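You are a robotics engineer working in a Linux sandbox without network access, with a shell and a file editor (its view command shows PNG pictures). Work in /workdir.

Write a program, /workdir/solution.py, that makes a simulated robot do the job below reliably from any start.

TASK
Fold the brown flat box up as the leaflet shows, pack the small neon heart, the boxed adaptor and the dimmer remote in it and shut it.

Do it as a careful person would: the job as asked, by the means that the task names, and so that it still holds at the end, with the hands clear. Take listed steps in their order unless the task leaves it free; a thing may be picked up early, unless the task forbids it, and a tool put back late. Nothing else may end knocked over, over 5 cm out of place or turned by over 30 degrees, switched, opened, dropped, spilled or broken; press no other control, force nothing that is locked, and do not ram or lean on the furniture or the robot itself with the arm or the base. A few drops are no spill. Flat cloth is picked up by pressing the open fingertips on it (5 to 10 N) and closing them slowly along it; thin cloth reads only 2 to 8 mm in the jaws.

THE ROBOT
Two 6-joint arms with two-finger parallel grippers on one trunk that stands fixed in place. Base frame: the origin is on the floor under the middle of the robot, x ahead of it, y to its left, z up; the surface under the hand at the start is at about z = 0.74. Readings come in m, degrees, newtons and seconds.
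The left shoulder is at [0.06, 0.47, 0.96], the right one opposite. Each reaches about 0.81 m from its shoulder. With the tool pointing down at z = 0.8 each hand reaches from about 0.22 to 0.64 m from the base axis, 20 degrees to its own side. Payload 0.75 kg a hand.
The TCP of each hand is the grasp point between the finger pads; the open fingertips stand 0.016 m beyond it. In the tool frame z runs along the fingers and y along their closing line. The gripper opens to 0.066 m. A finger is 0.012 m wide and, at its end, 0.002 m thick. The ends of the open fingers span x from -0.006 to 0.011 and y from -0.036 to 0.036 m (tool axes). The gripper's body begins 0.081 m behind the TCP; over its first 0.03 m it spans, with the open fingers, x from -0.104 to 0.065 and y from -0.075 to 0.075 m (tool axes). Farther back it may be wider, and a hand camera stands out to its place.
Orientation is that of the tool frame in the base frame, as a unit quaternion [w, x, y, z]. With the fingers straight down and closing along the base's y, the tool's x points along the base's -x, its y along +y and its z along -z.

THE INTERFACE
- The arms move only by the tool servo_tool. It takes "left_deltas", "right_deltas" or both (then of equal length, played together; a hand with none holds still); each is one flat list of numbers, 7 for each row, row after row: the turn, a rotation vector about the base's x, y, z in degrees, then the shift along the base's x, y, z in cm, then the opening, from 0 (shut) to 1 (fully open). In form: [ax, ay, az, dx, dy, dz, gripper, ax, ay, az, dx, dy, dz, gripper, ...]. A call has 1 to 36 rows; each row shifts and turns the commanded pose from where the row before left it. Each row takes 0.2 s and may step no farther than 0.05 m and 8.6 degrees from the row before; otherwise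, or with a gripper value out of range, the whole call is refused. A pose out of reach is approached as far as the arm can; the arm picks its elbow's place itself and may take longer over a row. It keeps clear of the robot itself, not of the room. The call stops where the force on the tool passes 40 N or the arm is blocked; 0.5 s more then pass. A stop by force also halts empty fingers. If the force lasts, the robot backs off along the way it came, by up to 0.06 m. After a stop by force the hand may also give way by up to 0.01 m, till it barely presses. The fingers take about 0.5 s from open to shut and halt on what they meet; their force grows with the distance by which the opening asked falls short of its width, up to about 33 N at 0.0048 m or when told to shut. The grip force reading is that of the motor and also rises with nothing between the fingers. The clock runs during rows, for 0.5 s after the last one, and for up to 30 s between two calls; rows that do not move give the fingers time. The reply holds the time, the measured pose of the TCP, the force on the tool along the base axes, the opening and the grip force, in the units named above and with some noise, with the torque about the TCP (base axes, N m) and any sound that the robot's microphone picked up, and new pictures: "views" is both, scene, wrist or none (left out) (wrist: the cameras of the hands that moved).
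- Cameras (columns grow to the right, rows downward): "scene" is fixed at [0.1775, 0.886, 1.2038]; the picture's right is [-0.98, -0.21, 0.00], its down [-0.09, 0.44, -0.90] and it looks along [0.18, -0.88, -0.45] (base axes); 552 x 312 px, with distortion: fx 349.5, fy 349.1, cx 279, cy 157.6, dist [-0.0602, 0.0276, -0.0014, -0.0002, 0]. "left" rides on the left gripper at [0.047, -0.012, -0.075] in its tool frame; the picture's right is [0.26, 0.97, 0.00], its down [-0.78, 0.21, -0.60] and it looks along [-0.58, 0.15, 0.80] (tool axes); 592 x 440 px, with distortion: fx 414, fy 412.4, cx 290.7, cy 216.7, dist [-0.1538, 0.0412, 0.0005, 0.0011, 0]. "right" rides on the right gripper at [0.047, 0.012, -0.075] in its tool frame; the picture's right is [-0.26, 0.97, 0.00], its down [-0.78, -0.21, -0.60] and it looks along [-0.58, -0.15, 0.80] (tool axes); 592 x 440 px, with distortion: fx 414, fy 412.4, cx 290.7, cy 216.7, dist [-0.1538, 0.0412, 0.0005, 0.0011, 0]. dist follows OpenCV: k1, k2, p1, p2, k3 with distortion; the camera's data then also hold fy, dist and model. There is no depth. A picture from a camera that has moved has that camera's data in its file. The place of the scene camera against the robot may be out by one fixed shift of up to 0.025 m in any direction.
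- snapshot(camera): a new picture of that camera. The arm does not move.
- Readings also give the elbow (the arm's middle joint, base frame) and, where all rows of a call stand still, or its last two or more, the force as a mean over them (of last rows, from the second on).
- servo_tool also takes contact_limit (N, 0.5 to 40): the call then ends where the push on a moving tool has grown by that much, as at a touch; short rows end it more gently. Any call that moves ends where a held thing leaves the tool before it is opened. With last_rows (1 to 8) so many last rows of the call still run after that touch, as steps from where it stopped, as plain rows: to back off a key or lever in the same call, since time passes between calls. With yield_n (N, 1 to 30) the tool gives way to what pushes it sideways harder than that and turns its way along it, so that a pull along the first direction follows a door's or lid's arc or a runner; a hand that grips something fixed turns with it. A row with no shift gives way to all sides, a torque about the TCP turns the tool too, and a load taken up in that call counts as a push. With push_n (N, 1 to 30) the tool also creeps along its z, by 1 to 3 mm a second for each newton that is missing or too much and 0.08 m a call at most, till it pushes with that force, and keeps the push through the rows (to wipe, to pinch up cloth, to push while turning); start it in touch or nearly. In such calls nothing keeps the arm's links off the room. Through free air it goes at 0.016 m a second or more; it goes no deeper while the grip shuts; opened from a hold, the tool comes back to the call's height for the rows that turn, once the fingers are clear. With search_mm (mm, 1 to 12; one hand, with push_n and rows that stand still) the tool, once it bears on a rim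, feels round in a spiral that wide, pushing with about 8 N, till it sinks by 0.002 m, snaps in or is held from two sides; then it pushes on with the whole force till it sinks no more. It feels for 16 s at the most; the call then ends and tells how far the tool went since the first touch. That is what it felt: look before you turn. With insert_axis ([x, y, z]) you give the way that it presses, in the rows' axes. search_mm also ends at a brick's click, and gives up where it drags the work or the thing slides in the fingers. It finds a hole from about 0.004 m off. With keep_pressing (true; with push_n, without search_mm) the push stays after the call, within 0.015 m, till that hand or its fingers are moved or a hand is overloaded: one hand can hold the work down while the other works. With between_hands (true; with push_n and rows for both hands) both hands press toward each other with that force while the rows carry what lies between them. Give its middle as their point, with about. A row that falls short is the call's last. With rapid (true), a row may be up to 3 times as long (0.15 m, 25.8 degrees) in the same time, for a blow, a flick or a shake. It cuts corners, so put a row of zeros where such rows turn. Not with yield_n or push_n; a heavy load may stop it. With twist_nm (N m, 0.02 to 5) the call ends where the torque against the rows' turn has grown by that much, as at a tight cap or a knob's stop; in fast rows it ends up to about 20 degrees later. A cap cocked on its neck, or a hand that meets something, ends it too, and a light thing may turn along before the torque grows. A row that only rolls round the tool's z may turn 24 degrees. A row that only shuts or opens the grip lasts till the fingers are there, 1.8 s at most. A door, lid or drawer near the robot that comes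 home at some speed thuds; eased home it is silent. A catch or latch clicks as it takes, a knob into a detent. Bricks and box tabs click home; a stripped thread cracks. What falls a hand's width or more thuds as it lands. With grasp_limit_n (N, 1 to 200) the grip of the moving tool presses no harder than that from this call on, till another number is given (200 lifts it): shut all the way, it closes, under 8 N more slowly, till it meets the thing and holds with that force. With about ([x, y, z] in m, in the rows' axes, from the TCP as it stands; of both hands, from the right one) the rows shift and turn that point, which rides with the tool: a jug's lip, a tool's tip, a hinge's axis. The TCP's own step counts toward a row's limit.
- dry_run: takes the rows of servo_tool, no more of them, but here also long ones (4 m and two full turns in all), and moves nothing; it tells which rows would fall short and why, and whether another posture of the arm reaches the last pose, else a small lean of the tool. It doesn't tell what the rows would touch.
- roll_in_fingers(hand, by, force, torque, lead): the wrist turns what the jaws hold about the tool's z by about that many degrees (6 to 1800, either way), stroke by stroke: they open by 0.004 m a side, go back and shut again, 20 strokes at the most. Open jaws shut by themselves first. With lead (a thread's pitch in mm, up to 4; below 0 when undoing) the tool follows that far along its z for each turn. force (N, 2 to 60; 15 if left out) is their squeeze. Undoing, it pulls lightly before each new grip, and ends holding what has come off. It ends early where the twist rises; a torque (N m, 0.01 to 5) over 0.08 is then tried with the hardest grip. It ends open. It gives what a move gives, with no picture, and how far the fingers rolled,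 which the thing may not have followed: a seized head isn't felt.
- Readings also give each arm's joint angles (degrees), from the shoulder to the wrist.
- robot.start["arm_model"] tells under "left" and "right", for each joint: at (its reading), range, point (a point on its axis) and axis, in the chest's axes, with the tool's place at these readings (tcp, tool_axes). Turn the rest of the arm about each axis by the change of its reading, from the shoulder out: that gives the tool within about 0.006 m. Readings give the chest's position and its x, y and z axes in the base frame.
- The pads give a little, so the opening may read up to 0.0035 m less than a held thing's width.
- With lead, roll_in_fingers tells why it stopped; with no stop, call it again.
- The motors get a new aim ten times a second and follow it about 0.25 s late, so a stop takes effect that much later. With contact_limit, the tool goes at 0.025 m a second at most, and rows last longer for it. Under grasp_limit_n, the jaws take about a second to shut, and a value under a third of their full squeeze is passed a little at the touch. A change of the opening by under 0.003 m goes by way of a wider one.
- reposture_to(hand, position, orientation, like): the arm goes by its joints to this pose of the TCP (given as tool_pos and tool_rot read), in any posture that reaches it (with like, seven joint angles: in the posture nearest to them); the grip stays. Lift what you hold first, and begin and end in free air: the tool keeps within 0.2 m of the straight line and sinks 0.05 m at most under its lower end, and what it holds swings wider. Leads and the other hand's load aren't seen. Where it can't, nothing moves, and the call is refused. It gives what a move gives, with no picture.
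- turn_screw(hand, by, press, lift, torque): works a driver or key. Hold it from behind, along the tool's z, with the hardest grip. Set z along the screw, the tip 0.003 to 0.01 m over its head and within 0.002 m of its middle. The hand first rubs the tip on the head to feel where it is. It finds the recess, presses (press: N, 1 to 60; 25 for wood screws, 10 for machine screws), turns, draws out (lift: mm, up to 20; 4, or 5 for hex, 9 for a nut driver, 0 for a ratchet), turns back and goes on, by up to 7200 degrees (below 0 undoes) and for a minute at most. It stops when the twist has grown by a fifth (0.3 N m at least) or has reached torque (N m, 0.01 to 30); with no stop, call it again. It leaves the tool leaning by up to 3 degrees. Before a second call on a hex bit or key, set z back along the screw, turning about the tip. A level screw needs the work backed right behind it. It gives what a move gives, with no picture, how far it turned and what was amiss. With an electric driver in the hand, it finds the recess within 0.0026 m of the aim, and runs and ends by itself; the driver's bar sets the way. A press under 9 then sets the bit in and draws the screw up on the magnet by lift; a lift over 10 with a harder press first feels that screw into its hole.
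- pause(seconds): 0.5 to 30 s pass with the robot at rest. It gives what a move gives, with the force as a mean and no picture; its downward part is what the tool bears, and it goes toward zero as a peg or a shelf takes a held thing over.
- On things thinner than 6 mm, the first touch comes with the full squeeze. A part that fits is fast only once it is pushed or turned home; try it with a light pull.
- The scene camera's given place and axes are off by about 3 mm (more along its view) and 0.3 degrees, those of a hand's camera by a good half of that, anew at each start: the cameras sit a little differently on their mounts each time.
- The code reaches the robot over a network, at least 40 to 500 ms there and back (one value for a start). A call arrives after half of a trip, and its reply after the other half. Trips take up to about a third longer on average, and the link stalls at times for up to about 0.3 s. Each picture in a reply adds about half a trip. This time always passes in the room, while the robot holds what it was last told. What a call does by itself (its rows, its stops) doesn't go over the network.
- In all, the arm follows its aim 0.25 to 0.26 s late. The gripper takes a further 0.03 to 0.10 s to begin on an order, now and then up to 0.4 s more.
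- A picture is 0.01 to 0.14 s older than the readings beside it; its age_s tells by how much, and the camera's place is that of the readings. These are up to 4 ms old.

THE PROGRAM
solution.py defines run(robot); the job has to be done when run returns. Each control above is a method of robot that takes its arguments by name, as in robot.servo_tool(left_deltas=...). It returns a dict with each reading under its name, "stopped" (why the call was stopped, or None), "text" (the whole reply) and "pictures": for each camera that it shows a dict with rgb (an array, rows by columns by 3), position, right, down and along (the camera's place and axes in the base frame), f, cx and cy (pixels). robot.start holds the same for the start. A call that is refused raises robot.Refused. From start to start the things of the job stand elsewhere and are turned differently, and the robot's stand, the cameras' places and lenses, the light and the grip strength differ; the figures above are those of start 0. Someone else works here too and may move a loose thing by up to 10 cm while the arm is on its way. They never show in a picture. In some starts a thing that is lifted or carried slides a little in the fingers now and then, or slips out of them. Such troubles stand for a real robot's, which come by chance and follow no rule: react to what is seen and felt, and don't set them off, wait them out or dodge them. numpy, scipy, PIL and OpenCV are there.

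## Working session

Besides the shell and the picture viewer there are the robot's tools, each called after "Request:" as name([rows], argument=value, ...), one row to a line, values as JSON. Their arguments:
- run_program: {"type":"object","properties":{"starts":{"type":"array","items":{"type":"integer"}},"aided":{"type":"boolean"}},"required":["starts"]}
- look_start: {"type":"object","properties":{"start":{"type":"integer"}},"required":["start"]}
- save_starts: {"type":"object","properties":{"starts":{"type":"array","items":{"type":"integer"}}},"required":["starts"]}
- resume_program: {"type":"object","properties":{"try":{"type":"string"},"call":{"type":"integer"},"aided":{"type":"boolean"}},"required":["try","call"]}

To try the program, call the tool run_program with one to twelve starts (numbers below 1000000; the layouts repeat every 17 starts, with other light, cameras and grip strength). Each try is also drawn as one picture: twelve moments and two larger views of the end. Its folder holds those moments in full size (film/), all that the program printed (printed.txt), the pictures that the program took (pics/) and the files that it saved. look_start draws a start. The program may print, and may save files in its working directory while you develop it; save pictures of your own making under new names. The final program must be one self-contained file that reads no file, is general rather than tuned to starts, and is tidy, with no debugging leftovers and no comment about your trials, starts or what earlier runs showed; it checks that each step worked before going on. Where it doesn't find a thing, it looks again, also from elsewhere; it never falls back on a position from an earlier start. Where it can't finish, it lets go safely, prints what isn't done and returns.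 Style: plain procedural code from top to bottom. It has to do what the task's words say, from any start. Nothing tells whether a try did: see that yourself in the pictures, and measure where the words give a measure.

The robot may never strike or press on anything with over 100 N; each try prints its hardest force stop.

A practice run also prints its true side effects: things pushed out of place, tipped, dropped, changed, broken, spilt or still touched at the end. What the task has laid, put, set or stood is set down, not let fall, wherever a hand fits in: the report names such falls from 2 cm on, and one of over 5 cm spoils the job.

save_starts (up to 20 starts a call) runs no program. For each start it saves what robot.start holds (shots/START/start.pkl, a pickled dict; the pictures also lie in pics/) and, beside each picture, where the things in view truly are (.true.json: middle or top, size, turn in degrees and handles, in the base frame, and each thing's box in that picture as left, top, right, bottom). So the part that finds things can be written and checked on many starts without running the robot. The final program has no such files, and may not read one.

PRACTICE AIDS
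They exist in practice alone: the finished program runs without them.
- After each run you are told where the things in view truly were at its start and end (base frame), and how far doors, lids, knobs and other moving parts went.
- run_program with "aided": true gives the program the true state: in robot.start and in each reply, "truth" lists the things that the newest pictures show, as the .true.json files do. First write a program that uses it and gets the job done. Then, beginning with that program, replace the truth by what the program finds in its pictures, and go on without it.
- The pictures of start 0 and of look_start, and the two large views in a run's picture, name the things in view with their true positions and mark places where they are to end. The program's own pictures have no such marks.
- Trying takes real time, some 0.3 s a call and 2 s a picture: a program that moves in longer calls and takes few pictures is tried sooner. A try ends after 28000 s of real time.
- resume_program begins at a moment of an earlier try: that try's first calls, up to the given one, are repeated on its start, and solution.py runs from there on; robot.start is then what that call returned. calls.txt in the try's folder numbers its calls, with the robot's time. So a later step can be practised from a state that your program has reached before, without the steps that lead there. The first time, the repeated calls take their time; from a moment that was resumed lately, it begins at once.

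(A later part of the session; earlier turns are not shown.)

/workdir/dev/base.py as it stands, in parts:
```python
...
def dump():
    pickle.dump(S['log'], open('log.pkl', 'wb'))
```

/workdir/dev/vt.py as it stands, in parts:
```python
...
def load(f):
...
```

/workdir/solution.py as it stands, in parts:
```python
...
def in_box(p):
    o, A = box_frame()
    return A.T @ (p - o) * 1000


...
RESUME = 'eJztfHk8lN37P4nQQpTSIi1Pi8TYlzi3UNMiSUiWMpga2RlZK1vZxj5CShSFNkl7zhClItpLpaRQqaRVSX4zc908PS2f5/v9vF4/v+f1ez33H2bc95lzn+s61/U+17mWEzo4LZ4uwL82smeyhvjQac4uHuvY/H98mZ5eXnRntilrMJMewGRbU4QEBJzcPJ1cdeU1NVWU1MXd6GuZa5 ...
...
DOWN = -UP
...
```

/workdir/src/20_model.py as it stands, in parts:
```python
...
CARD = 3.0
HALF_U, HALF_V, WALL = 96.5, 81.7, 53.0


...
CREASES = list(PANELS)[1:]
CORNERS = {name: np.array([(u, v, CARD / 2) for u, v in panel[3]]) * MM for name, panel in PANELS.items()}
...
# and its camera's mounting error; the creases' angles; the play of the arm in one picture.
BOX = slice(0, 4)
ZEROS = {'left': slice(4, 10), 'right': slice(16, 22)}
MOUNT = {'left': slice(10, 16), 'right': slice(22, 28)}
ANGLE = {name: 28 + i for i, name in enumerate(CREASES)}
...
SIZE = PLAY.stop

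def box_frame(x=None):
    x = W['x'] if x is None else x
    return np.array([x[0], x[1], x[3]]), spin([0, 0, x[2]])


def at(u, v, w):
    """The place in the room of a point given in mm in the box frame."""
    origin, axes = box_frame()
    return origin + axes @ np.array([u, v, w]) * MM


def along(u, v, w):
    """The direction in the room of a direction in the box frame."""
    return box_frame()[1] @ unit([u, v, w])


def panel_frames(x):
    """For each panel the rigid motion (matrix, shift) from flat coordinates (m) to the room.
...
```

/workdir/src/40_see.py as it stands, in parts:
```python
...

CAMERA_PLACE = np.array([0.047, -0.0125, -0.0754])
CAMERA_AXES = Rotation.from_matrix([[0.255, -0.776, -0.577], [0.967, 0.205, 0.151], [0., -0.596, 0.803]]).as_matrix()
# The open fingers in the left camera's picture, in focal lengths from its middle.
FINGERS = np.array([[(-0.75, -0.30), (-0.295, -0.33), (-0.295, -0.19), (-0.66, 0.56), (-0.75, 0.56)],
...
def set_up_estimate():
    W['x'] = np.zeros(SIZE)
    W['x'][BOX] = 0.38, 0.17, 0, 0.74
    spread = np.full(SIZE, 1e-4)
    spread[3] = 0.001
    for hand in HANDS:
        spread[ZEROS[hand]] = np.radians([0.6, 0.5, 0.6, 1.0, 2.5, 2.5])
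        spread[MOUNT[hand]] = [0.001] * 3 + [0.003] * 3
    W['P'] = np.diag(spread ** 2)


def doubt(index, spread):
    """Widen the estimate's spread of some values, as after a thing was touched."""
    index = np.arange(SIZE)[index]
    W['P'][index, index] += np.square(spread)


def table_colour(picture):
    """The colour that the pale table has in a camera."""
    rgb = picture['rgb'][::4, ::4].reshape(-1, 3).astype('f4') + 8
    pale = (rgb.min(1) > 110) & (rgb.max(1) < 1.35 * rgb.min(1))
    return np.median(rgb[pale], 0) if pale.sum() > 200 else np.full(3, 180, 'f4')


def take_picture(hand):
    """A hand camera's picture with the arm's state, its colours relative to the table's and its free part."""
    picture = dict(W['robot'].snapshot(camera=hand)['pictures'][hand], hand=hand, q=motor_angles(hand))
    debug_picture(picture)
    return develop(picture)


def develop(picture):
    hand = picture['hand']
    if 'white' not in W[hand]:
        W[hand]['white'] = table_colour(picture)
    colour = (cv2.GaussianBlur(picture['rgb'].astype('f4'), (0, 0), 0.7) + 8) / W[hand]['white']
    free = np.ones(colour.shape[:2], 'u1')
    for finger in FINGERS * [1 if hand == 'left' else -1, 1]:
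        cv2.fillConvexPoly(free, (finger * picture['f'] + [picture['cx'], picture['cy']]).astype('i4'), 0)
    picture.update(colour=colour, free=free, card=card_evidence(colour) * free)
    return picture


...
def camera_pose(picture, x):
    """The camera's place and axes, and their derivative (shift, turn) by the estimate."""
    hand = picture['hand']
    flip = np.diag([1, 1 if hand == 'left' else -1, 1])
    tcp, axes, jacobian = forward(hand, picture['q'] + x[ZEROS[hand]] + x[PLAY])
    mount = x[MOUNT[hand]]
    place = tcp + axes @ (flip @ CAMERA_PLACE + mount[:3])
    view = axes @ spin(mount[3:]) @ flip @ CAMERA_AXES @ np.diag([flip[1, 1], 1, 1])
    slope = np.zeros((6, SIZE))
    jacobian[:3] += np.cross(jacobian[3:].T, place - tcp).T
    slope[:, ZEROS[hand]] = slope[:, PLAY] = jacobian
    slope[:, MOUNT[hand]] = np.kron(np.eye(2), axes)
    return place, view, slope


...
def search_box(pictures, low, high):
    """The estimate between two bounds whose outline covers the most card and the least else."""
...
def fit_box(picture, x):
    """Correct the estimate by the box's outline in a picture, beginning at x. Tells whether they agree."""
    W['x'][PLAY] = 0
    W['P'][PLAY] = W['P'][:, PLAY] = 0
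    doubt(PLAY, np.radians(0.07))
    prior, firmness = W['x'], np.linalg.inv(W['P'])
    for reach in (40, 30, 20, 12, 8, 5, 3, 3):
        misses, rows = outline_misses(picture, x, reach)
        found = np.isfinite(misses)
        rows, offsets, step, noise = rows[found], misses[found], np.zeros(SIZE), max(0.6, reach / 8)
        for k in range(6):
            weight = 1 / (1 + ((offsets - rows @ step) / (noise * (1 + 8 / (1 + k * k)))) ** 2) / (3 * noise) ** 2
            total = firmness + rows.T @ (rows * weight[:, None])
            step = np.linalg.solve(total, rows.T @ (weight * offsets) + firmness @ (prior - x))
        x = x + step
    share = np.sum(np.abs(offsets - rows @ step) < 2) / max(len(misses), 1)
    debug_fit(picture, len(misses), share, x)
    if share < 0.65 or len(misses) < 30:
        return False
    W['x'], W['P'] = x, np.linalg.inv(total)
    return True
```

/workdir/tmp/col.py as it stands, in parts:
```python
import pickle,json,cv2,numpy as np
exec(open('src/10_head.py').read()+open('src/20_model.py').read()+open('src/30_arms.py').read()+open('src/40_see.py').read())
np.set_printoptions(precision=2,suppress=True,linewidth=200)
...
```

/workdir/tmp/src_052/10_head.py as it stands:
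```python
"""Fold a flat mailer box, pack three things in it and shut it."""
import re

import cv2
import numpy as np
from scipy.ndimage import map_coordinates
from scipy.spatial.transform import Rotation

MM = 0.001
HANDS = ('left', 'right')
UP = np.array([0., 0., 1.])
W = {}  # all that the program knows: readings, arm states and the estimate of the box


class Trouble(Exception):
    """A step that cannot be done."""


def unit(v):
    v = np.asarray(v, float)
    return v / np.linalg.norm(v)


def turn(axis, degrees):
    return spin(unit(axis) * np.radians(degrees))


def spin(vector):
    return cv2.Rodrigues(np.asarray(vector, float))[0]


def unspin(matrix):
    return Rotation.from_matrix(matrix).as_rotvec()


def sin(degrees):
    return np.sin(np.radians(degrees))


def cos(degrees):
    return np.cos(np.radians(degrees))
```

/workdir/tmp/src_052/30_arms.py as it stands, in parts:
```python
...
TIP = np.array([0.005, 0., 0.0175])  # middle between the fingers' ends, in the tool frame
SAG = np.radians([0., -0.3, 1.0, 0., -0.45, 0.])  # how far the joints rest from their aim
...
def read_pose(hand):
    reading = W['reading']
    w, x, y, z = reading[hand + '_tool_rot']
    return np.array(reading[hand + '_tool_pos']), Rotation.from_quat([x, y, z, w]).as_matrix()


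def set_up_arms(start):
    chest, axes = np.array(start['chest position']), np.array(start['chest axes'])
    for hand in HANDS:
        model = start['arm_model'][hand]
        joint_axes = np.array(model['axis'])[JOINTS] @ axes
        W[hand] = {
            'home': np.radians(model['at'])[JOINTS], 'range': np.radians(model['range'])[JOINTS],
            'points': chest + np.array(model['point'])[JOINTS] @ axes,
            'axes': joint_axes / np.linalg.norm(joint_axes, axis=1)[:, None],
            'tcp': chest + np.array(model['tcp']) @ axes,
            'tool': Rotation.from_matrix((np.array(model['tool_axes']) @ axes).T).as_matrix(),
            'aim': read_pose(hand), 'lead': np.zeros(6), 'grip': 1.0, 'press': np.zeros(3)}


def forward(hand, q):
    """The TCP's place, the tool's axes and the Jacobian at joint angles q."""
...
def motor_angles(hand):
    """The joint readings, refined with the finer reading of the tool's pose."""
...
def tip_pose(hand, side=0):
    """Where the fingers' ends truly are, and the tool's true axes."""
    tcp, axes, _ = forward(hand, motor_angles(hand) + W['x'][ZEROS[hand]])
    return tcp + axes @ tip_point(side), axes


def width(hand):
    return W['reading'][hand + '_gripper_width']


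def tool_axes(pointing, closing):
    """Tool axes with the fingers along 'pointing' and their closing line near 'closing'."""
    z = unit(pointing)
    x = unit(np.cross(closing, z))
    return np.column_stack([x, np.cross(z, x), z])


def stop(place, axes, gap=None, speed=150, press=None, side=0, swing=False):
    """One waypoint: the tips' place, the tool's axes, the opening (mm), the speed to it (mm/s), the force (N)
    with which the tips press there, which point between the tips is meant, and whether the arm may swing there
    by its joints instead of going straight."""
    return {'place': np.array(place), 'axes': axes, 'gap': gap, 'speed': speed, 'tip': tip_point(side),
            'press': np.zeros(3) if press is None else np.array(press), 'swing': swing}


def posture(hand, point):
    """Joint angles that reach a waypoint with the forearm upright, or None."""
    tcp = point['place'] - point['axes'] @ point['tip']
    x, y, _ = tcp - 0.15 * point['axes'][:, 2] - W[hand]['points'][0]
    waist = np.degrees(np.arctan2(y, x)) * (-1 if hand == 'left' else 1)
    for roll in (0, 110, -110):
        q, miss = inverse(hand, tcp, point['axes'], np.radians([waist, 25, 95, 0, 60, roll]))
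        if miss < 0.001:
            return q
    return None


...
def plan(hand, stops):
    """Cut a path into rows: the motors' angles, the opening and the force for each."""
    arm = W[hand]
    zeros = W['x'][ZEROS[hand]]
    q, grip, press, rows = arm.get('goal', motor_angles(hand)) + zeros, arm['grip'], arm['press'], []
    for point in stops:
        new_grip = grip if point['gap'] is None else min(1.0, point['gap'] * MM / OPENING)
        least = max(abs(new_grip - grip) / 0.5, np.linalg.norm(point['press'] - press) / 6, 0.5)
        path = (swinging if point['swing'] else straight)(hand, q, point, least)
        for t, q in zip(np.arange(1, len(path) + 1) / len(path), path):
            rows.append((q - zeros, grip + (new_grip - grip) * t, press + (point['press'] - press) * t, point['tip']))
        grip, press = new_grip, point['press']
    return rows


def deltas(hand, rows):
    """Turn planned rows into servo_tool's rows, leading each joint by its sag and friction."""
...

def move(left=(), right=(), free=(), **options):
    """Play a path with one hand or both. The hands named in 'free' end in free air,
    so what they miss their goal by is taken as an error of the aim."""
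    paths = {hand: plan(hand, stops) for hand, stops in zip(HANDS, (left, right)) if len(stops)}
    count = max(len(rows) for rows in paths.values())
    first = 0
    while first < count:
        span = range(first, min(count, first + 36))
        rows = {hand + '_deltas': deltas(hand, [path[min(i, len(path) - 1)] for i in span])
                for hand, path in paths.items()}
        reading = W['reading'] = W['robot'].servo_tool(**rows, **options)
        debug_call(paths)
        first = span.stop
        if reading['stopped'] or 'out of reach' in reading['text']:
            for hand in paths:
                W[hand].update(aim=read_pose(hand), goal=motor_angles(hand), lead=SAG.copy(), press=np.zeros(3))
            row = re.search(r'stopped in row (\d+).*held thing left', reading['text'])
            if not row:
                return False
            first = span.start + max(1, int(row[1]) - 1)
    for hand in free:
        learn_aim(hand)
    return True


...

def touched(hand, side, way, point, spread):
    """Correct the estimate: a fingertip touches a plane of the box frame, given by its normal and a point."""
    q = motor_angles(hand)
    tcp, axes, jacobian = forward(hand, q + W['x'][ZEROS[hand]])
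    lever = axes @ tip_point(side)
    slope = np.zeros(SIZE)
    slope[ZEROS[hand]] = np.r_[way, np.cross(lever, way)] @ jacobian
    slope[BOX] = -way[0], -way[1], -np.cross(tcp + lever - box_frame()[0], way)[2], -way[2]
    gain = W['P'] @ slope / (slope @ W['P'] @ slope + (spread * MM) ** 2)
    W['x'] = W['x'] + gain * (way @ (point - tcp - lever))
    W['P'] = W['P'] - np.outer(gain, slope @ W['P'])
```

```bash
cd /workdir
cat > tmp/t3.py <<'E'
exec(open('/workdir/dev/vt.py').read())
import json
np.set_printoptions(precision=2,suppress=True,linewidth=200)
M=[]
for s in range(17):
    st=pickle.load(open(f'/workdir/shots/{s}/start.pkl','rb')); W['reading']=st
    p,A=read_pose('left'); c=st['pictures']['left']
    M.append(np.r_[A.T@(c['position']-p)*1000,np.degrees(unspin(A.T@np.array([c['right'],c['down'],c['along']]).T@CAMERA_AXES.T))])
    T={}
    for f in glob.glob(f'/workdir/shots/{s}/pics/*.true.json'):
        for t in json.load(open(f))['things']: T[t['name']]=t
    print(s,*['%s(%.2f,%.2f,%d)'%(n.split()[-1][:3],*T[n]['centre'][:2],T[n]['yaw']) for n in ('small neon heart','boxed adaptor','dimmer remote','slotted deck','leaflet') if n in T],np.round(st['chest position'],3))
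print(np.mean(M,0),np.std(M,0))
print(np.round(st['arm_model']['right']['range']))
E
python3 tmp/t3.py; grep -h -o "heard[^\"]*\|[^.]*click[^.]*" runs/045_start4/printed.txt | head -3
```

```text
0 hea(0.49,-0.18,52) ada(0.35,-0.21,-86) rem(0.28,-0.18,-111) dec(0.42,-0.40,-90) [-0.    0.    0.96]
1 hea(0.60,-0.10,-126) ada(0.45,-0.10,-95) rem(0.35,-0.18,143) lea(0.68,0.30,-94) [0.   0.   0.96]
2 hea(0.53,-0.15,12) ada(0.33,-0.12,-41) rem(0.36,-0.25,-12) [-0.    0.    0.96]
3 hea(0.59,-0.26,-46) ada(0.43,-0.27,109) rem(0.32,-0.23,-43) [-0.    0.    0.96]
4 hea(0.58,-0.18,95) ada(0.45,-0.15,-106) rem(0.32,-0.14,-102) dec(0.47,-0.35,-90) [0.   0.   0.96]
5 hea(0.54,0.05,112) ada(0.35,-0.08,-92) rem(0.25,-0.06,-119) [ 0.   -0.    0.96]
6 hea(0.47,-0.10,-173) ada(0.53,-0.22,-120) rem(0.41,-0.18,8) dec(0.47,-0.40,-90) [-0.    0.    0.96]
7 hea(0.59,-0.13,-83) ada(0.46,-0.07,-85) rem(0.31,-0.09,136) [0.   0.   0.96]
8 hea(0.59,-0.14,107) ada(0.47,-0.16,96) rem(0.38,-0.24,70) [ 0.   -0.    0.96]
9 hea(0.50,-0.19,-158) ada(0.40,-0.23,-95) rem(0.28,-0.24,80) [-0.   -0.    0.96]
10 hea(0.56,-0.19,134) ada(0.47,-0.15,-102) rem(0.30,-0.22,-89) dec(0.58,-0.35,-83) [0.   0.   0.96]
11 hea(0.43,-0.03,-77) ada(0.58,0.00,60) rem(0.32,-0.12,158) dec(0.42,-0.30,-90) [0.   0.   0.96]
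12 hea(0.58,-0.08,102) ada(0.42,-0.16,-47) rem(0.26,-0.10,23) dec(0.47,-0.35,-90) [ 0.   -0.    0.96]
13 hea(0.46,-0.10,152) ada(0.32,-0.18,162) rem(0.35,-0.08,113) [ 0.   -0.    0.96]
14 hea(0.52,-0.21,4) ada(0.31,-0.30,-71) rem(0.29,-0.20,-31) dec(0.47,-0.45,-90) [-0.   -0.    0.96]
15 hea(0.52,-0.05,124) ada(0.39,-0.11,-176) rem(0.32,-0.01,-84) dec(0.42,-0.30,-90) [0.   0.   0.96]
16 hea(0.61,-0.17,160) ada(0.42,-0.12,12) rem(0.32,-0.11,-68) [ 0.   -0.    0.96]
[ 47.   -12.59 -75.27  -0.    -0.04  -0.09] [0.47 0.43 0.19 0.06 0.07 0.07]
[[-175.  175.]
 [-104.   70.]
 [   0.    0.]
 [   2.  178.]
 [-175.  175.]
 [-105.  126.]
 [-175.  175.]]
0 heard: click, click 
```

```bash
cd /workdir; python3 - <<'E'
s=open('src/10_head.py').read()
s=s.replace("UP = np.array([0., 0., 1.])\n","UP = np.array([0., 0., 1.])\nDOWN = -UP\n")
open('src/10_head.py','w').write(s)

s=open('src/20_model.py').read()
s=s.replace("HALF_U, HALF_V, WALL = 96.5, 81.7, 53.0\n","")
s=s.replace("""BOX = slice(0, 4)
""","""BOX, POSE = slice(0, 4), slice(0, 3)
""")
s=s.replace('''def box_frame(x=None):
    x = W['x'] if x is None else x
    return np.array([x[0], x[1], x[3]]), spin([0, 0, x[2]])
''','''def box_frame():
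    return W['x'][[0, 1, 3]], spin(W['x'][2] * UP)


def angle(name):
    return np.degrees(W['x'][ANGLE[name]])


def sided(name, s):
    """The name of the panel of that kind on the side s (1 or -1) of the box."""
    return name + ('+' if s > 0 else '-')
''')
s=s.replace('''def along(u, v, w):''','''def in_box(place):
    origin, axes = box_frame()
    return (place - origin) @ axes / MM


def along(u, v, w):''')
s+='''

def folded(angles):
    """The panels' frames if some creases stood at other angles (degrees)."""
    x = W['x'].copy()
    for name, degrees in angles.items():
        x[ANGLE[name]] = np.radians(degrees)
    return panel_frames(x)


def on(frames, name, u, v, w):
    """The place in the room of a point of a panel, given in mm as it lies in the flat blank."""
    matrix, shift = frames[name]
    return matrix @ np.array([u, v, w]) * MM + shift
'''
open('src/20_model.py','w').write(s)

s=open('src/30_arms.py').read()
s=s.replace("""        model = start['arm_model'][hand]
""","""        model, camera, (tcp, tool) = start['arm_model'][hand], start['pictures'][hand], read_pose(hand)
        view = Rotation.from_matrix(np.column_stack([camera['right'], camera['down'], camera['along']])).as_matrix()
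""")
s=s.replace("""            'aim': read_pose(hand), 'lead': np.zeros(6), 'grip': 1.0, 'press': np.zeros(3)}
""","""            'camera': ((camera['position'] - tcp) @ tool, tool.T @ view), 'white': table_colour(camera), 'grip': 1.0}
        forget_aim(hand)
""")
s=s.replace("""def width(hand):
    return W['reading'][hand + '_gripper_width']
""","""def width(hand):
    return W['reading'][hand + '_gripper_width'] / MM
""")
s=s.replace("""def posture(hand, point):""",'''def box_stop(u, v, w, pointing=DOWN, closing=(1, 0, 0), **options):
    """A waypoint given in the box frame."""
    return stop(at(u, v, w), tool_axes(along(*pointing), along(*closing)), **options)


def posture(hand, point):''')
s=s.replace("arm.get('goal', motor_angles(hand))","arm['goal']")
i=s.index('def move('); j=s.index('def touched(')
s=s[:i]+'''def forget_aim(hand):
    """After a stop the robot goes on from where the arm stands."""
    W[hand].update(aim=read_pose(hand), goal=motor_angles(hand), lead=SAG.copy(), press=np.zeros(3))


def listen(reading):
    W['reading'] = reading
    W['clicks'] += sum(line.count('click') for line in reading['text'].splitlines() if line.startswith('heard'))


def wait(seconds):
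    listen(W['robot'].pause(seconds=seconds))


def work(hand, *stops, **options):
    """Follow a path on which the hand may touch things."""
    rows, first = plan(hand, stops), 0
    while first < len(rows):
        listen(W['robot'].servo_tool(**{hand + '_deltas': deltas(hand, rows[first:first + 36])}, **options))
        debug_call(hand)
        text = W['reading']['text']
        if not W['reading']['stopped'] and 'out of reach' not in text:
            first += 36
            continue
        forget_aim(hand)
        left_tool = re.search(r'stopped in row (\\d+).*held thing left', text)
        if not left_tool:
            raise Trouble(f'the {hand} hand was stopped ({W["reading"]["stopped"] or "out of reach"})')
        first += max(1, int(left_tool[1]) - 1)


def go(hand, *stops, **options):
    """Follow a path that ends in free air, so that what the hand misses its goal by is an error of the aim."""
    work(hand, *stops, **options)
    arm, q = W[hand], motor_angles(hand)
    arm.update(aim=forward(hand, q + arm['lead'] - SAG)[:2], goal=q)


def miss(hand, point):
    """How far (mm, along the room's axes) the tips are from a waypoint."""
    place, axes = tip_pose(hand)
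    return (place + axes @ (point['tip'] - TIP) - point['place']) / MM


def settle(hand, point, within=1.5):
    """Go to a waypoint in free air and correct till the tips are within so many mm of it, sideways."""
    for _ in range(4):
        go(hand, point)
        if np.linalg.norm(miss(hand, point)[:2]) < within:
            break


def enter(hand, point, within=6):
    """Move the fingers in beside something, and make sure that they have not landed on it."""
    work(hand, point)
    if abs(miss(hand, point) @ point['axes'][:, 2]) > within:
        raise Trouble(f'the {hand} hand has landed on something')


def stay(hand):
    """Let the next path begin where the hand has got to."""
    W[hand]['goal'] = motor_angles(hand)


'''+s[j:]
open('src/30_arms.py','w').write(s)

s=open('src/40_see.py').read()
i=s.index('CAMERA_PLACE ='); j=s.index('# The open fingers')
s=s[:i]+s[j:]
s=s.replace("[0.001] * 3 + [0.003] * 3","[0.0015, 0.0015, 0.0025] + [0.003] * 3")
s=s.replace("""    if 'white' not in W[hand]:
        W[hand]['white'] = table_colour(picture)
""","")
s=s.replace("""    flip = np.diag([1, 1 if hand == 'left' else -1, 1])
""","")
s=s.replace("(flip @ CAMERA_PLACE + mount[:3])","(W[hand]['camera'][0] + mount[:3])").replace("@ flip @ CAMERA_AXES @ np.diag([flip[1, 1], 1, 1])","@ W[hand]['camera'][1]")
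s=s.replace("if share < 0.65","if share < 0.7")
open('src/40_see.py','w').write(s)
E
cat > src/45_look.py <<'E'


# ---------------------------------------------------------------- looking and getting about

PARKING = {'left': [0.33, 0.42, 0.98], 'right': [0.33, -0.25, 0.98]}


def spread(index):
    return np.sqrt(np.diag(W['P'])[index])


def expect(name, degrees, give_or_take):
    """Set what a crease's angle should be after it was worked on."""
    index = ANGLE[name]
    W['x'][index] = np.radians(degrees)
    W['P'][index] = W['P'][:, index] = 0
    doubt(index, np.radians(give_or_take))


def shaken(*names, by=4):
    """Allow for some creases having given way a little."""
    for name in names:
        doubt(ANGLE[name], np.radians(by))


def locate(picture):
    """Correct the estimate by a picture; if the box is not about where it should be, search more widely."""
    span = np.zeros(SIZE)
    span[list(ANGLE.values())] = 2.5 * spread(list(ANGLE.values()))
    span[POSE] = 2.5 * spread(POSE) + spread(ZEROS[picture['hand']]).max() * np.array([1, 1, 3])
    if fit_box(picture, search_box([picture], W['x'] - span, W['x'] + span)):
        return True
    before, span[POSE] = W['P'].copy(), (0.12, 0.12, 0.7)
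    doubt(POSE, span[POSE] / 2)
    if fit_box(picture, search_box([picture], W['x'] - span, W['x'] + span)):
        return True
    W['P'] = before
    return False


def look(hand, views, *names):
    """Measure the box's place and the named creases anew, from as many of the views as it takes.
    A view is the tips' place in the box frame, and may add the tool's pointing and closing directions."""
    doubt(POSE, [0.012, 0.012, 0.06])
    for view in views + views:
        before = box_frame()[0]
        go(hand, box_stop(*view, gap=66, swing=True), grasp_limit_n=200)
        if locate(take_picture(hand)) and np.linalg.norm(box_frame()[0] - before) < 0.04:
            if np.all(spread(POSE) < (0.003, 0.003, 0.015)) and all(spread(ANGLE[name]) < 0.06 for name in names):
                debug_look(names)
                return
    raise Trouble('the box cannot be made out')


def back_off(hand, distance=80):
    """Open the jaws a little and draw the fingers straight back."""
    stay(hand)
    place, axes = tip_pose(hand)
    gap = min(66, width(hand) + 14)
    work(hand, stop(place, axes, gap), grasp_limit_n=200)
    for part in (1, 0.6, 0.3):
        try:
            go(hand, stop(place - axes[:, 2] * distance * part * MM, axes, speed=80))
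            return
        except Trouble:
            stay(hand)


def park(hand):
    """Take a hand up and away from the work."""
    if np.linalg.norm(tip_pose(hand)[0] - PARKING[hand]) > 0.03:
        if tip_pose(hand)[0][2] < at(0, 0, 100)[2]:
            back_off(hand, 100)
        go(hand, stop(PARKING[hand], tool_axes(DOWN, [0, 1, 0]), 66, swing=True), grasp_limit_n=200)


def attempt(step, *arguments, tries=3):
    """Do a step; where it goes wrong, let go, take both hands away and begin it again."""
    for tries_left in reversed(range(tries)):
        try:
            return step(*arguments)
        except Trouble as trouble:
            if not tries_left:
                raise
            print('Once more, because', trouble)
            clear_hands()


def clear_hands():
    for hand in HANDS:
        back_off(hand)
        park(hand)


def press_on(hand, place, axes, force, gap):
    """Set the fingertips down on a place and press."""
    go(hand, stop(place + UP * 0.1, axes, gap, swing=True))
    settle(hand, stop(place + UP * 0.018, axes, speed=120), 2)
    work(hand, stop(place - UP * 0.003, axes, speed=25))
    stay(hand)
    place = tip_pose(hand)[0]
    work(hand, stop(place, axes, press=DOWN * force))
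    return place


def lift_off(hand):
    stay(hand)
    place, axes = tip_pose(hand)
    go(hand, stop(place + UP * 0.015, axes, speed=50), stop(place + UP * 0.09, axes))


def find_blank():
    """Find the flat blank from high above, looking from more places if need be."""
    park('right')
    low, high = W['x'].copy(), W['x'].copy()
    low[POSE], high[POSE] = (0.2, -0.02, -1.1), (0.62, 0.36, 1.1)
    doubt(POSE, [0.2, 0.2, 1])
    for x, near, far in ((0.38, 0.2, 0.4), (0.46, 0.27, 0.45), (0.3, 0.1, 0.33)):
        pictures = []
        for y in (near, far):
            go('left', stop([x, y, 1.0], tool_axes(DOWN, [1, 0, 0]), 66, swing=True))
            pictures.append(take_picture('left'))
        guess = search_box(pictures, low, high)
        if fit_box(pictures[0], guess) and locate(pictures[1]):
            return
    raise Trouble('the flat box cannot be found')


def calibrate(hand, views):
    """Learn the errors of an arm's readings by seeing the box from several sides.
    A view is the tips' place from the box's middle (mm) and the tool's directions, all along the room's axes."""
    good = 0
    for *place, pointing, closing in views:
        go(hand, stop(box_frame()[0] + np.array(place) * MM, tool_axes(pointing, closing), 66, swing=True))
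        good += locate(take_picture(hand))
    debug_look(())
    if good < len(views) - 2:
        raise Trouble(f'the {hand} camera does not make out the box')


def drag_blank():
    """Slide the flat blank to where the left hand reaches its far side."""
    corners = np.vstack([CORNERS[name] @ matrix.T + shift for name, (matrix, shift) in panel_frames(W['x']).items()])
    x, y = W['x'][:2]
    shift = np.array([min(np.clip(x, 0.33, 0.36) - x, max(0, 0.53 - corners[:, 0].max())), max(0, 0.215 - y), 0])
    if np.linalg.norm(shift) < 0.012:
        return
    axes = tool_axes(DOWN, [0, 1, 0])
    place = press_on('left', at(np.clip((0.36 - x) / MM, -30, 30), 60, CARD), axes, 9, 30)
    work('left', stop(place + shift, axes, speed=60, press=DOWN * 9 + 4 * unit(shift)))
    W['x'][:2] += (tip_pose('left')[0] - place)[:2]
    lift_off('left')
    doubt(POSE, [0.015, 0.015, 0.1])
E
cat > src/50_fold.py <<'E'


# ---------------------------------------------------------------- folding
# Card springs back to about 0.6 of the angle at which it was held, so each crease is bent well past its goal.

ACROSS, LENGTHWISE = (1, 0, 0), (0, 1, 0)
LEFT_CALIBRATION = [
    (0, 40, 200, DOWN, (1, 0, 0)), (90, 20, 110, DOWN, (1, 0, 0)), (-20, 120, 130, (0, -0.5, -1), (1, 0, 0)),
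    (60, 90, 130, DOWN, (0, 1, 0)), (-40, 60, 150, (0.4, 0, -1), (0, 1, 0)), (0, 160, 180, DOWN, (-1, 0, 0)),
    (60, -60, 120, (0.2, -0.2, -1), (-1, 0.5, 0)), (-60, 40, 110, DOWN, (1, 0, 0))]
RIGHT_CALIBRATION = [
    (-20, -200, 190, (0, 0.25, -1), (-1, 0, 0)), (-60, -210, 110, (0, 0.1, -1), (-1, 0.3, 0)),
    (-60, -170, 130, (0, 0.3, -1), (0, 1, 0)), (0, -150, 170, (0, 0.8, -1), (1, 0, 0)),
    (40, -220, 110, (0, 0.2, -1), (-1, -0.4, 0))]


def side_views(s):
    return [(12 + s * 90, 40, 140), (12 + s * 40, 60, 220), (s * 60, -40, 200, DOWN, (-1, 0, 0))]


def straddle(s):
    """Lift a low side a little: one fingertip presses on the floor, the other takes the side's edge,
    and the hand tips over the first."""
    name, hand = sided('side', s), 'left'
    theta, v = angle(name), 0 if s > 0 else -20
    flat, force = theta < 5, DOWN * 14
    gap, level = min(66, 18 + 53.2 * cos(theta)), -2.7 if flat else -2

    def inner_tip(place, tilt, jaws, ask=None, **options):
        axes = tool_axes(along(s * sin(tilt), 0, -cos(tilt)), along(*ACROSS))
        return stop(place, axes, ask, **{'speed': 30, 'press': force, 'side': -s * jaws / 2, **options})

    def over(w, **options):
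        return inner_tip(at(s * 88, v, w), level, gap, gap, press=None, **options)

    go(hand, over(80, speed=150, swing=True))
    settle(hand, over(max(18, 8 + 53.2 * sin(theta)), speed=150))
    work(hand, over(12, speed=60), over(1.5, speed=20))
    stay(hand)
    place = tip_pose(hand, -s * gap / 2)[0]
    work(hand, inner_tip(place, level, gap))
    if in_box(tip_pose(hand, -s * gap / 2)[0])[2] > 7:
        raise Trouble('a finger has landed on the side')
    touched(hand, -s * gap / 2, UP, at(0, 0, CARD - 0.3), 0.5)
    aim = level
    for _ in range(3 if flat else 0):
        tilt = np.degrees(np.arcsin(tip_pose(hand)[1][:, 2] @ along(s, 0, 0)))
        debug_note('tilt', tilt)
        if abs(tilt - level) < 0.2:
            break
        aim += level - tilt
        work(hand, inner_tip(place, aim, gap))
    work(hand, *[inner_tip(place, aim, gap - 5, gap - 14)] * 2, grasp_limit_n=9 if flat else 5)
    debug_note('caught', width(hand), in_box(tip_pose(hand, -s * width(hand) / 2)[0]), in_box(tip_pose(hand, s * width(hand) / 2)[0]))
    still = 0
    for tilt in [11, 23, 35] + [46] * 10:
        jaws = width(hand)
        work(hand, inner_tip(place, tilt, jaws, max(0, jaws - 12)), grasp_limit_n=16 if tilt > 40 and theta > 20 else 10)
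        debug_note('|', tilt, width(hand), W['reading'][hand + '_finger_force'])
        still = still + 1 if tilt > 40 and abs(jaws - width(hand)) < 1.5 else 0
        if still > 3 or (theta < 20 and W['reading'][hand + '_finger_force'] < 1):
            break
    jaws = width(hand)
    stay(hand)
    place, wide = tip_pose(hand, -s * jaws / 2)[0], min(66, jaws + 25)
    go(hand, inner_tip(place, tilt, jaws, press=DOWN * 4), inner_tip(place, tilt, jaws + 5, jaws + 5, press=DOWN * 4),
       inner_tip(place, max(0, tilt - 30) if jaws > 20 else 0, wide, wide, speed=60, press=DOWN * 2),
       inner_tip(place + UP * 0.09, 0, wide, 66, speed=150, press=None), grasp_limit_n=200)


def pinch(hand, *stops, thickest=6):
    """Shut the jaws on card and make sure that it is between them."""
    work(hand, *stops, grasp_limit_n=200)
    holds_card(hand, thickest)


def holds_card(hand, thickest=6):
    debug_note('jaws', width(hand))
    if not 0.7 < width(hand) < thickest:
        raise Trouble(f'the {hand} hand does not hold the card')


def overbend(s):
    """Pinch a half-raised side, lean it far in and hold it there."""
    theta = angle(sided('side', s))

    def wall(degrees, above=0, **options):
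        tilt = max(degrees - 90, -12)
        return box_stop(s * (96.5 + 35 * cos(degrees)), 0, 1.5 + 35 * sin(degrees) + above,
                        (s * sin(tilt), 0, -cos(tilt)), **options)

    go('left', wall(theta, 70, gap=50, swing=True))
    settle('left', wall(theta, 35), 2)
    enter('left', wall(theta, speed=60))
    pinch('left', wall(max(theta, 78), gap=0, speed=25))
    work('left', *[wall(a, speed=60) for a in np.linspace(max(theta, 78), 144, 8)[1:]])
    wait(7)
    go('left', *[wall(a, speed=60) for a in np.linspace(144, 85, 6)[1:]], wall(85, gap=30), wall(85, 70, gap=66))
    for kind in ('front ear', 'back ear'):
        expect(sided(kind, s), -9, 3)


def fold_side(s):
    name = sided('side', s)
    for _ in range(10):
        look('left', side_views(s), name)
        theta = angle(name)
        if theta > 81:
            return
        expect(name, theta, 30)
        if theta > 55:
            overbend(s)
            expect(name, 85, 10)
        else:
            straddle(s)
            expect(name, theta + 25, 18)
    raise Trouble('a side does not stay up')


def pinch_side(s, v):
    """Take hold of a raised side with the left hand."""
    def wall(w, out=0, **options):
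        return box_stop(s * (96.5 + out), v, w, DOWN, (s, 0, 0), **options)

    out = 35 * cos(angle(sided('side', s)))
    go('left', wall(120, out, gap=40, swing=True), wall(70, out))
    enter('left', wall(22, out, speed=60))
    pinch('left', wall(22, gap=0, speed=15))


def carry(goal):
    """Slide the box by the side that the left hand holds, till it stands square at the goal."""
    stay('left')
    (place, axes), (origin, box_axes) = tip_pose('left'), box_frame()
    work('left', stop(np.r_[goal, origin[2]] + (place - origin) @ box_axes, box_axes.T @ axes, speed=60))
    W['x'][POSE] = *goal, 0
    doubt(POSE, [0.005, 0.005, 0.03])


def release_side():
    stay('left')
    place, axes = tip_pose('left')
    go('left', stop(place + UP * 0.002, axes, 30), stop(place + UP * 0.11, axes))


def move_box(s, goal):
    for _ in range(3):
        if np.linalg.norm(W['x'][:2] - goal) < 0.009 and abs(W['x'][2]) < 0.07:
            return
        pinch_side(s, 0)
        carry(goal)
        release_side()
        shaken(sided('side', s), by=2)
        look('left', side_views(s))
    raise Trouble('the box does not follow the hand')
E
cat > dev/debug.py <<'E'


import pickle, base64, zlib, time
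np.set_printoptions(precision=1, suppress=True, linewidth=200)
DBG = {'calls': 0, 'truth': {}, 'truth_now': {}, 'loud': False, 'notes': [], 'fits': []}
SHORT = {'left side': 'side-', 'right side': 'side+', 'front wall': 'front', 'back wall': 'back', 'wall top': 'top', 'inner wall': 'inner',
         'left front ear': 'front ear-', 'right front ear': 'front ear+', 'left back ear': 'back ear-', 'right back ear': 'back ear+',
         'lid': 'lid', 'lid flap': 'flap', 'left lid wing': 'wing-', 'right lid wing': 'wing+'}


def wrap(robot):
    def proxy(name):
        def call(**k):
            if name != 'dry_run':
                DBG['calls'] += 1
            r = getattr(robot, name)(**k)
            if 'truth' in r:
                DBG['truth_now'] = things(r)
                DBG['truth'].update(things(r))
            return r
        return staticmethod(call)
    if 'truth' in robot.start:
        DBG['truth'].update(things(robot.start))
    return type('R', (), dict({n: proxy(n) for n in ('servo_tool', 'snapshot', 'pause', 'dry_run', 'reposture_to')}, start=robot.start, Refused=robot.Refused))


def things(r):
    t = r['truth']
    t = t['things'] if isinstance(t, dict) else t
    return {SHORT.get(a['name'].replace('brown flat box ', ''), a['name']): a for a in t}


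def log(*a):
    with open('log.txt', 'a') as f:
        print(*a, file=f)


def debug_note(*a):
    DBG['notes'] += ['%.1f' % v if isinstance(v, float) else str(v) for v in a]


def flush():
    if DBG['notes']: log('   ', *DBG['notes'])
    DBG['notes'] = []


def debug_call(h):
    r = W['reading']
    p, A = tip_pose(h)
    g, B, _ = forward(h, W[h]['goal'] + W['x'][ZEROS[h]])
    R = box_frame()[1].T
    s = '#%d t%.0f %s %s e%s F%s w%.1f N%.0f' % (DBG['calls'], r['clock'], h[0], in_box(p), R @ (p - g - B @ TIP) * 1000, (R @ r[h + '_force']).round(0), width(h), r[h + '_finger_force'])
    extra = ' '.join(l for l in r['text'].split('\n') if not l.startswith(('left_', 'right_', 'clock', 'chest', 'left joints', 'right joints')))
    s += ' ' + re.sub(r'stops so far: \d+, the hardest at \d+ N', '', extra)
    with open('moves.txt', 'a') as f:
        print(s, file=f)
    if DBG['loud'] or r['stopped'] or 'heard' in r['text'] or 'out of reach' in r['text']:
        flush(); log(s[:260])


def state():
    return {k: v if k != 'reading' else {a: b for a, b in v.items() if a != 'pictures'} for k, v in W.items() if k != 'robot'}


def debug_picture(picture):
    with open('pic_%03d.pkl' % DBG['calls'], 'wb') as f:
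        pickle.dump(dict(picture=picture, W=state(), truth=DBG['truth_now']), f)


def short(k):
    return k.replace('ont ear', 'e').replace('ack ear', 'e')


def tell(tag='', cam='scene'):
    if not DBG['truth']: return
    W['robot'].snapshot(camera=cam); flush()
    t = DBG['truth_now']; b = t.get('brown flat box')
    log('T%d' % DBG['calls'], tag, b and (*b['centre'], b['yaw'], b['tilt']), ' '.join('%s=%.0f' % (short(k), v['now']) for k, v in sorted(t.items()) if abs(v.get('now', 0)) > 2))


def debug_look(names):
    flush(); t = DBG['truth_now']; b = t.get('brown flat box'); x = W['x']
    s = 'L%d t%.0f (%.3f %.3f %.0f)' % (DBG['calls'], W['reading']['clock'], x[0], x[1], np.degrees(x[2]))
    if b: s += ' e(%.0f %.0f %.0f)' % ((x[0] - b['centre'][0]) * 1000, (x[1] - b['centre'][1]) * 1000, np.degrees(x[2]) - b['yaw'])
    for k in CREASES:
        if k in names or k in t and abs(t[k]['now'] - angle(k)) > 5:
            s += ' %s=%.0f' % (short(k), angle(k)) + ('/%.0f' % t[k]['now'] if k in t else '')
    log(s, *DBG['fits']); DBG['fits'] = []


def checkpoint(tag):
    flush(); log('== %s %d t%.0f' % (tag, DBG['calls'], W['reading']['clock']))
    with open('ck_%s.pkl' % tag, 'wb') as f:
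        pickle.dump((state(), DBG['calls']), f)


def restore(robot):
    old, DBG['calls'] = pickle.loads(zlib.decompress(base64.b64decode(RESUME)))
    W.update(old); W['robot'] = wrap(robot); DBG['truth'] = {'x': 0} if 'truth' in robot.start else {}


def debug_fit(picture, n, share, x):
    DBG['fits'].append('%s%d:%.2f' % (picture['hand'][0], n, share))


_print = print
def print(*a, file=None, **k):
    if file is None: flush(); log('!!%d' % DBG['calls'], *a, *DBG['fits']); DBG['fits'] = []
    _print(*a, file=file, **k)


def begin(robot):
    if RESUME: return restore(robot)
    W.update(robot=wrap(robot), reading=robot.start, clicks=0)
    set_up_estimate(); set_up_arms(robot.start)
E
cat > dev/build.py <<'E'
"""build.py main.py [checkpoint.pkl | pic_NNN.pkl]: dev build of solution.py"""
import sys, glob, base64, zlib, pickle
t = ''.join(open(f).read() for f in sorted(glob.glob('src/[1-8]*.py'))) + open('dev/debug.py').read()
if len(sys.argv) > 2:
    c = pickle.load(open(sys.argv[2], 'rb'))
    s, n = (c['W'], int(sys.argv[2].split('_')[-1][:-4])) if isinstance(c, dict) else c
    t += 'RESUME = %r\n' % base64.b64encode(zlib.compress(pickle.dumps((s, n)))).decode(); print('resume at call', n)
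else: t += 'RESUME = None\n'
t += open(sys.argv[1]).read()
open('solution.py', 'w').write(t); compile(t, 's', 'exec')
E
cat > dev/fake.py <<'E'
"""Runs solution.py against an ideal arm and drawn pictures, to catch planning errors. fake.py [start]"""
import sys, pickle, os, json, glob, numpy as np, traceback, cv2
G = {}; exec(compile(open('/workdir/solution.py').read(), 'solution.py', 'exec'), G)
os.makedirs('/workdir/tmp/fake', exist_ok=True); os.chdir('/workdir/tmp/fake'); os.system('rm -f *')
W = G['W']; S = {'t': 0, 'calls': 0, 'pics': 0}; n = sys.argv[1] if len(sys.argv) > 1 else 4
start = pickle.load(open('/workdir/shots/%s/start.pkl' % n, 'rb'))
T = {t['name']: t for f in glob.glob('/workdir/shots/%s/pics/*.true.json' % n) for t in json.load(open(f))['things']}
B = T['brown flat box']; JAWS = {'w': 0.002}
def reading():
    r = dict(W['reading'], stopped=None, text='heard: click', clock=S['t']); r.pop('truth', None)
    if not S.get('click'): r['text'] = ''
    for h in G['HANDS']:
        q = W[h]['goal']; p, A, _ = G['forward'](h, q); x, y, z, w = G['Rotation'].from_matrix(A).as_quat()
        r.update({h + '_tool_pos': p, h + '_tool_rot': [w, x, y, z], h + '_joint angles': np.insert(np.degrees(q), 2, 0),
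                  h + '_gripper_width': max(JAWS['w'], W[h]['grip'] * 0.066), h + '_finger_force': 5.0, h + '_force': np.zeros(3)})
    return r
def drawn(hand):
    x = W['x'].copy()
    if np.allclose(x[:3], (0.38, 0.17, 0)): x[:3] = *B['centre'][:2], np.radians(B['yaw'])
    pic = dict(start['pictures'][hand], hand=hand, q=W[hand]['goal']); place, view, _ = G['camera_pose'](pic, x)
    rgb = np.zeros((440, 592, 3), 'u1'); rgb[:] = W[hand]['white'] - 8
    px = np.stack(np.meshgrid(np.arange(0.5, 592, 2), np.arange(0.5, 440, 2)), -1).reshape(-1, 1, 2)
    ab = cv2.undistortPoints(px, np.array([[pic['f'], 0, pic['cx']], [0, pic['fy'], pic['cy']], [0, 0, 1]]), np.array(pic['dist']))[:, 0]
    hit = G['hits_box'](G['panel_frames'](x), place, place + np.c_[ab, np.ones(len(ab))] @ view.T * 0.1).reshape(220, 296)
    a = cv2.resize(hit.astype('f4'), (592, 440))[..., None]
    pic['rgb'] = (rgb * (1 - a) + a * (W[hand]['white'] * (0.78, 0.67, 0.53) - 8)).astype('u1'); return pic
class R:
    Refused = Exception
    start = start
    def servo_tool(**k):
        S['t'] += 0.7 + 0.2 * len(k.get('left_deltas') or k['right_deltas']) / 7; S['calls'] += 1
        return reading()
    def snapshot(camera):
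        S['pics'] += 1; return dict(reading(), pictures={camera: drawn(camera)} if camera != 'scene' else {})
    def pause(seconds): S['t'] += seconds; return reading()
G['debug_note'] = lambda *a: None
if os.path.exists('/workdir/dev/fake_hooks.py'): exec(open('/workdir/dev/fake_hooks.py').read())
try: G['run'](R)
except Exception: print(traceback.format_exc()[-900:])
os.system('cut -c1-170 log.txt'); print('fake', S)
E
cat > dev/k1.py <<'E'
def run(robot):
    begin(robot)
    try:
        find_blank(); debug_look(())
        drag_blank()
        calibrate('left', LEFT_CALIBRATION); checkpoint('cal')
        log(np.degrees(W['x'][4:10]), W['x'][10:13] * 1000, W['x'][3] * 1000, np.degrees(spread(ZEROS['left'])), spread(slice(10, 13)) * 1000)
        attempt(fold_side, 1)
        attempt(move_box, 1, (0.395, 0.23))
        attempt(fold_side, -1)
        attempt(move_box, -1, (0.36, 0.23))
        park('left')
        calibrate('right', RIGHT_CALIBRATION); checkpoint('sides')
        log(np.degrees(W['x'][16:22]), W['x'][22:25] * 1000, W['x'][3] * 1000, np.degrees(spread(ZEROS['right'])), spread(slice(22, 25)) * 1000)
        for x, y in ((0.42, -0.05), (0.42, -0.2)):
            go('right', stop([x, y, 1.0], tool_axes(DOWN, [1, 0, 0]), 66, swing=True)); take_picture('right')
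        for name in ('small neon heart', 'boxed adaptor', 'dimmer remote'):
            if name in DBG['truth']:
                c = np.array(DBG['truth'][name]['centre']); d = unit(c - [0.06, -0.47, c[2]])
                try: go('right', stop(c + UP * 0.1 - d * 0.07, tool_axes(DOWN + d * 0.1, np.cross(UP, d)), 66, swing=True)); take_picture('right')
                except Trouble: pass
    except Trouble as t: print('gave up', t)
E
python3 dev/build.py dev/k1.py; for s in 5 13; do python3 dev/fake.py $s; done
```

```text
L5 t7 (0.328 0.222 -36) l107:1.00 l201:1.00
L21 t27 (0.328 0.222 -36) l140:1.00 l107:1.00 l151:0.99 l98:1.00 l166:1.00 l82:1.00 l114:1.00 l89:1.00
== cal 21 t27
[-0.  -0.  -0.1 -0.1  0.1  0.1] [-0.6  0.1 -0.7] 739.8856452124554 [0.6 0.2 0.2 0.1 0.1 0.3] [0.4 0.6 0.9]
L27 t35 (0.328 0.223 -36) side+=0 l110:1.00 l132:1.00 l199:0.99
L46 t62 (0.328 0.224 -36) side+=25 l109:1.00 l134:1.00
L65 t85 (0.329 0.225 -36) side+=51 l106:1.00 l130:1.00
L84 t111 (0.329 0.226 -36) side+=76 l102:1.00 l130:1.00 l206:1.00
L97 t142 (0.330 0.227 -36) side+=85 l144:0.98 l143:1.00 l224:1.00
!!114 Once more, because the box cannot be made out l132:0.98 l143:1.00 l224:1.00 l131:0.98 l143:1.00 l224:1.00
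!!132 Once more, because the box cannot be made out l117:0.99 l158:1.00 l172:1.00 l118:0.99 l158:1.00 l172:1.00
!!150 Once more, because the box cannot be made out l118:0.99 l159:1.00 l172:1.00 l118:0.99 l158:1.00 l172:1.00
!!168 gave up the box cannot be made out l119:0.98 l159:1.00 l172:1.00 l118:0.99 l159:1.00 l172:1.00
Once more, because the box cannot be made out
Once more, because the box cannot be made out
Once more, because the box cannot be made out
gave up the box cannot be made out
fake {'t': 270.6, 'calls': 120, 'pics': 47}
L5 t6 (0.342 0.163 30) l142:1.00 l273:1.00
L27 t39 (0.342 0.214 30) l128:1.00 l108:0.99 l142:1.00 l78:1.00 l94:1.00 l117:1.00 l94:0.99 l91:1.00
== cal 27 t39
[ 0.  -0.  -0.1  0.1  0.1 -0. ] [-0.7 -0.4 -0.1] 740.066339073186 [0.6 0.2 0.2 0.1 0.2 0.3] [0.5 0.6 0.9]
!!39 Once more, because the box cannot be made out l110:1.00 l132:1.00 l196:0.99 l110:1.00 l132:1.00 l197:0.99
L57 t91 (0.339 0.215 30) side+=0 l110:1.00 l132:1.00 l197:0.99 l110:0.99 l132:1.00 l198:0.99
L80 t129 (0.338 0.216 30) side+=25 l110:1.00 l134:1.00 l193:0.99 l110:0.99
L105 t163 (0.337 0.217 30) side+=51 l106:1.00 l130:1.00 l189:0.99 l106:1.00 l130:1.00
L126 t195 (0.335 0.219 30) side+=76 l102:1.00 l130:1.00 l205:1.00 l102:1.00
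L139 t222 (0.334 0.220 30) side+=85 l145:1.00 l143:1.00 l222:1.00
!!156 Once more, because the box cannot be made out l134:1.00 l143:1.00 l221:1.00 l139:1.00 l143:1.00 l222:1.00
!!174 Once more, because the box cannot be made out l116:0.99 l157:1.00 l172:1.00 l116:1.00 l158:1.00 l172:1.00
!!192 Once more, because the box cannot be made out l116:0.99 l157:1.00 l172:1.00 l117:0.99 l158:1.00 l173:1.00
!!210 gave up the box cannot be made out l116:0.99 l157:1.00 l172:1.00 l117:1.00 l158:1.00 l173:1.00
Once more, because the box cannot be made out
Once more, because the box cannot be made out
Once more, because the box cannot be made out
Once more, because the box cannot be made out
gave up the box cannot be made out
fake {'t': 349.70000000000016, 'calls': 147, 'pics': 62}
```

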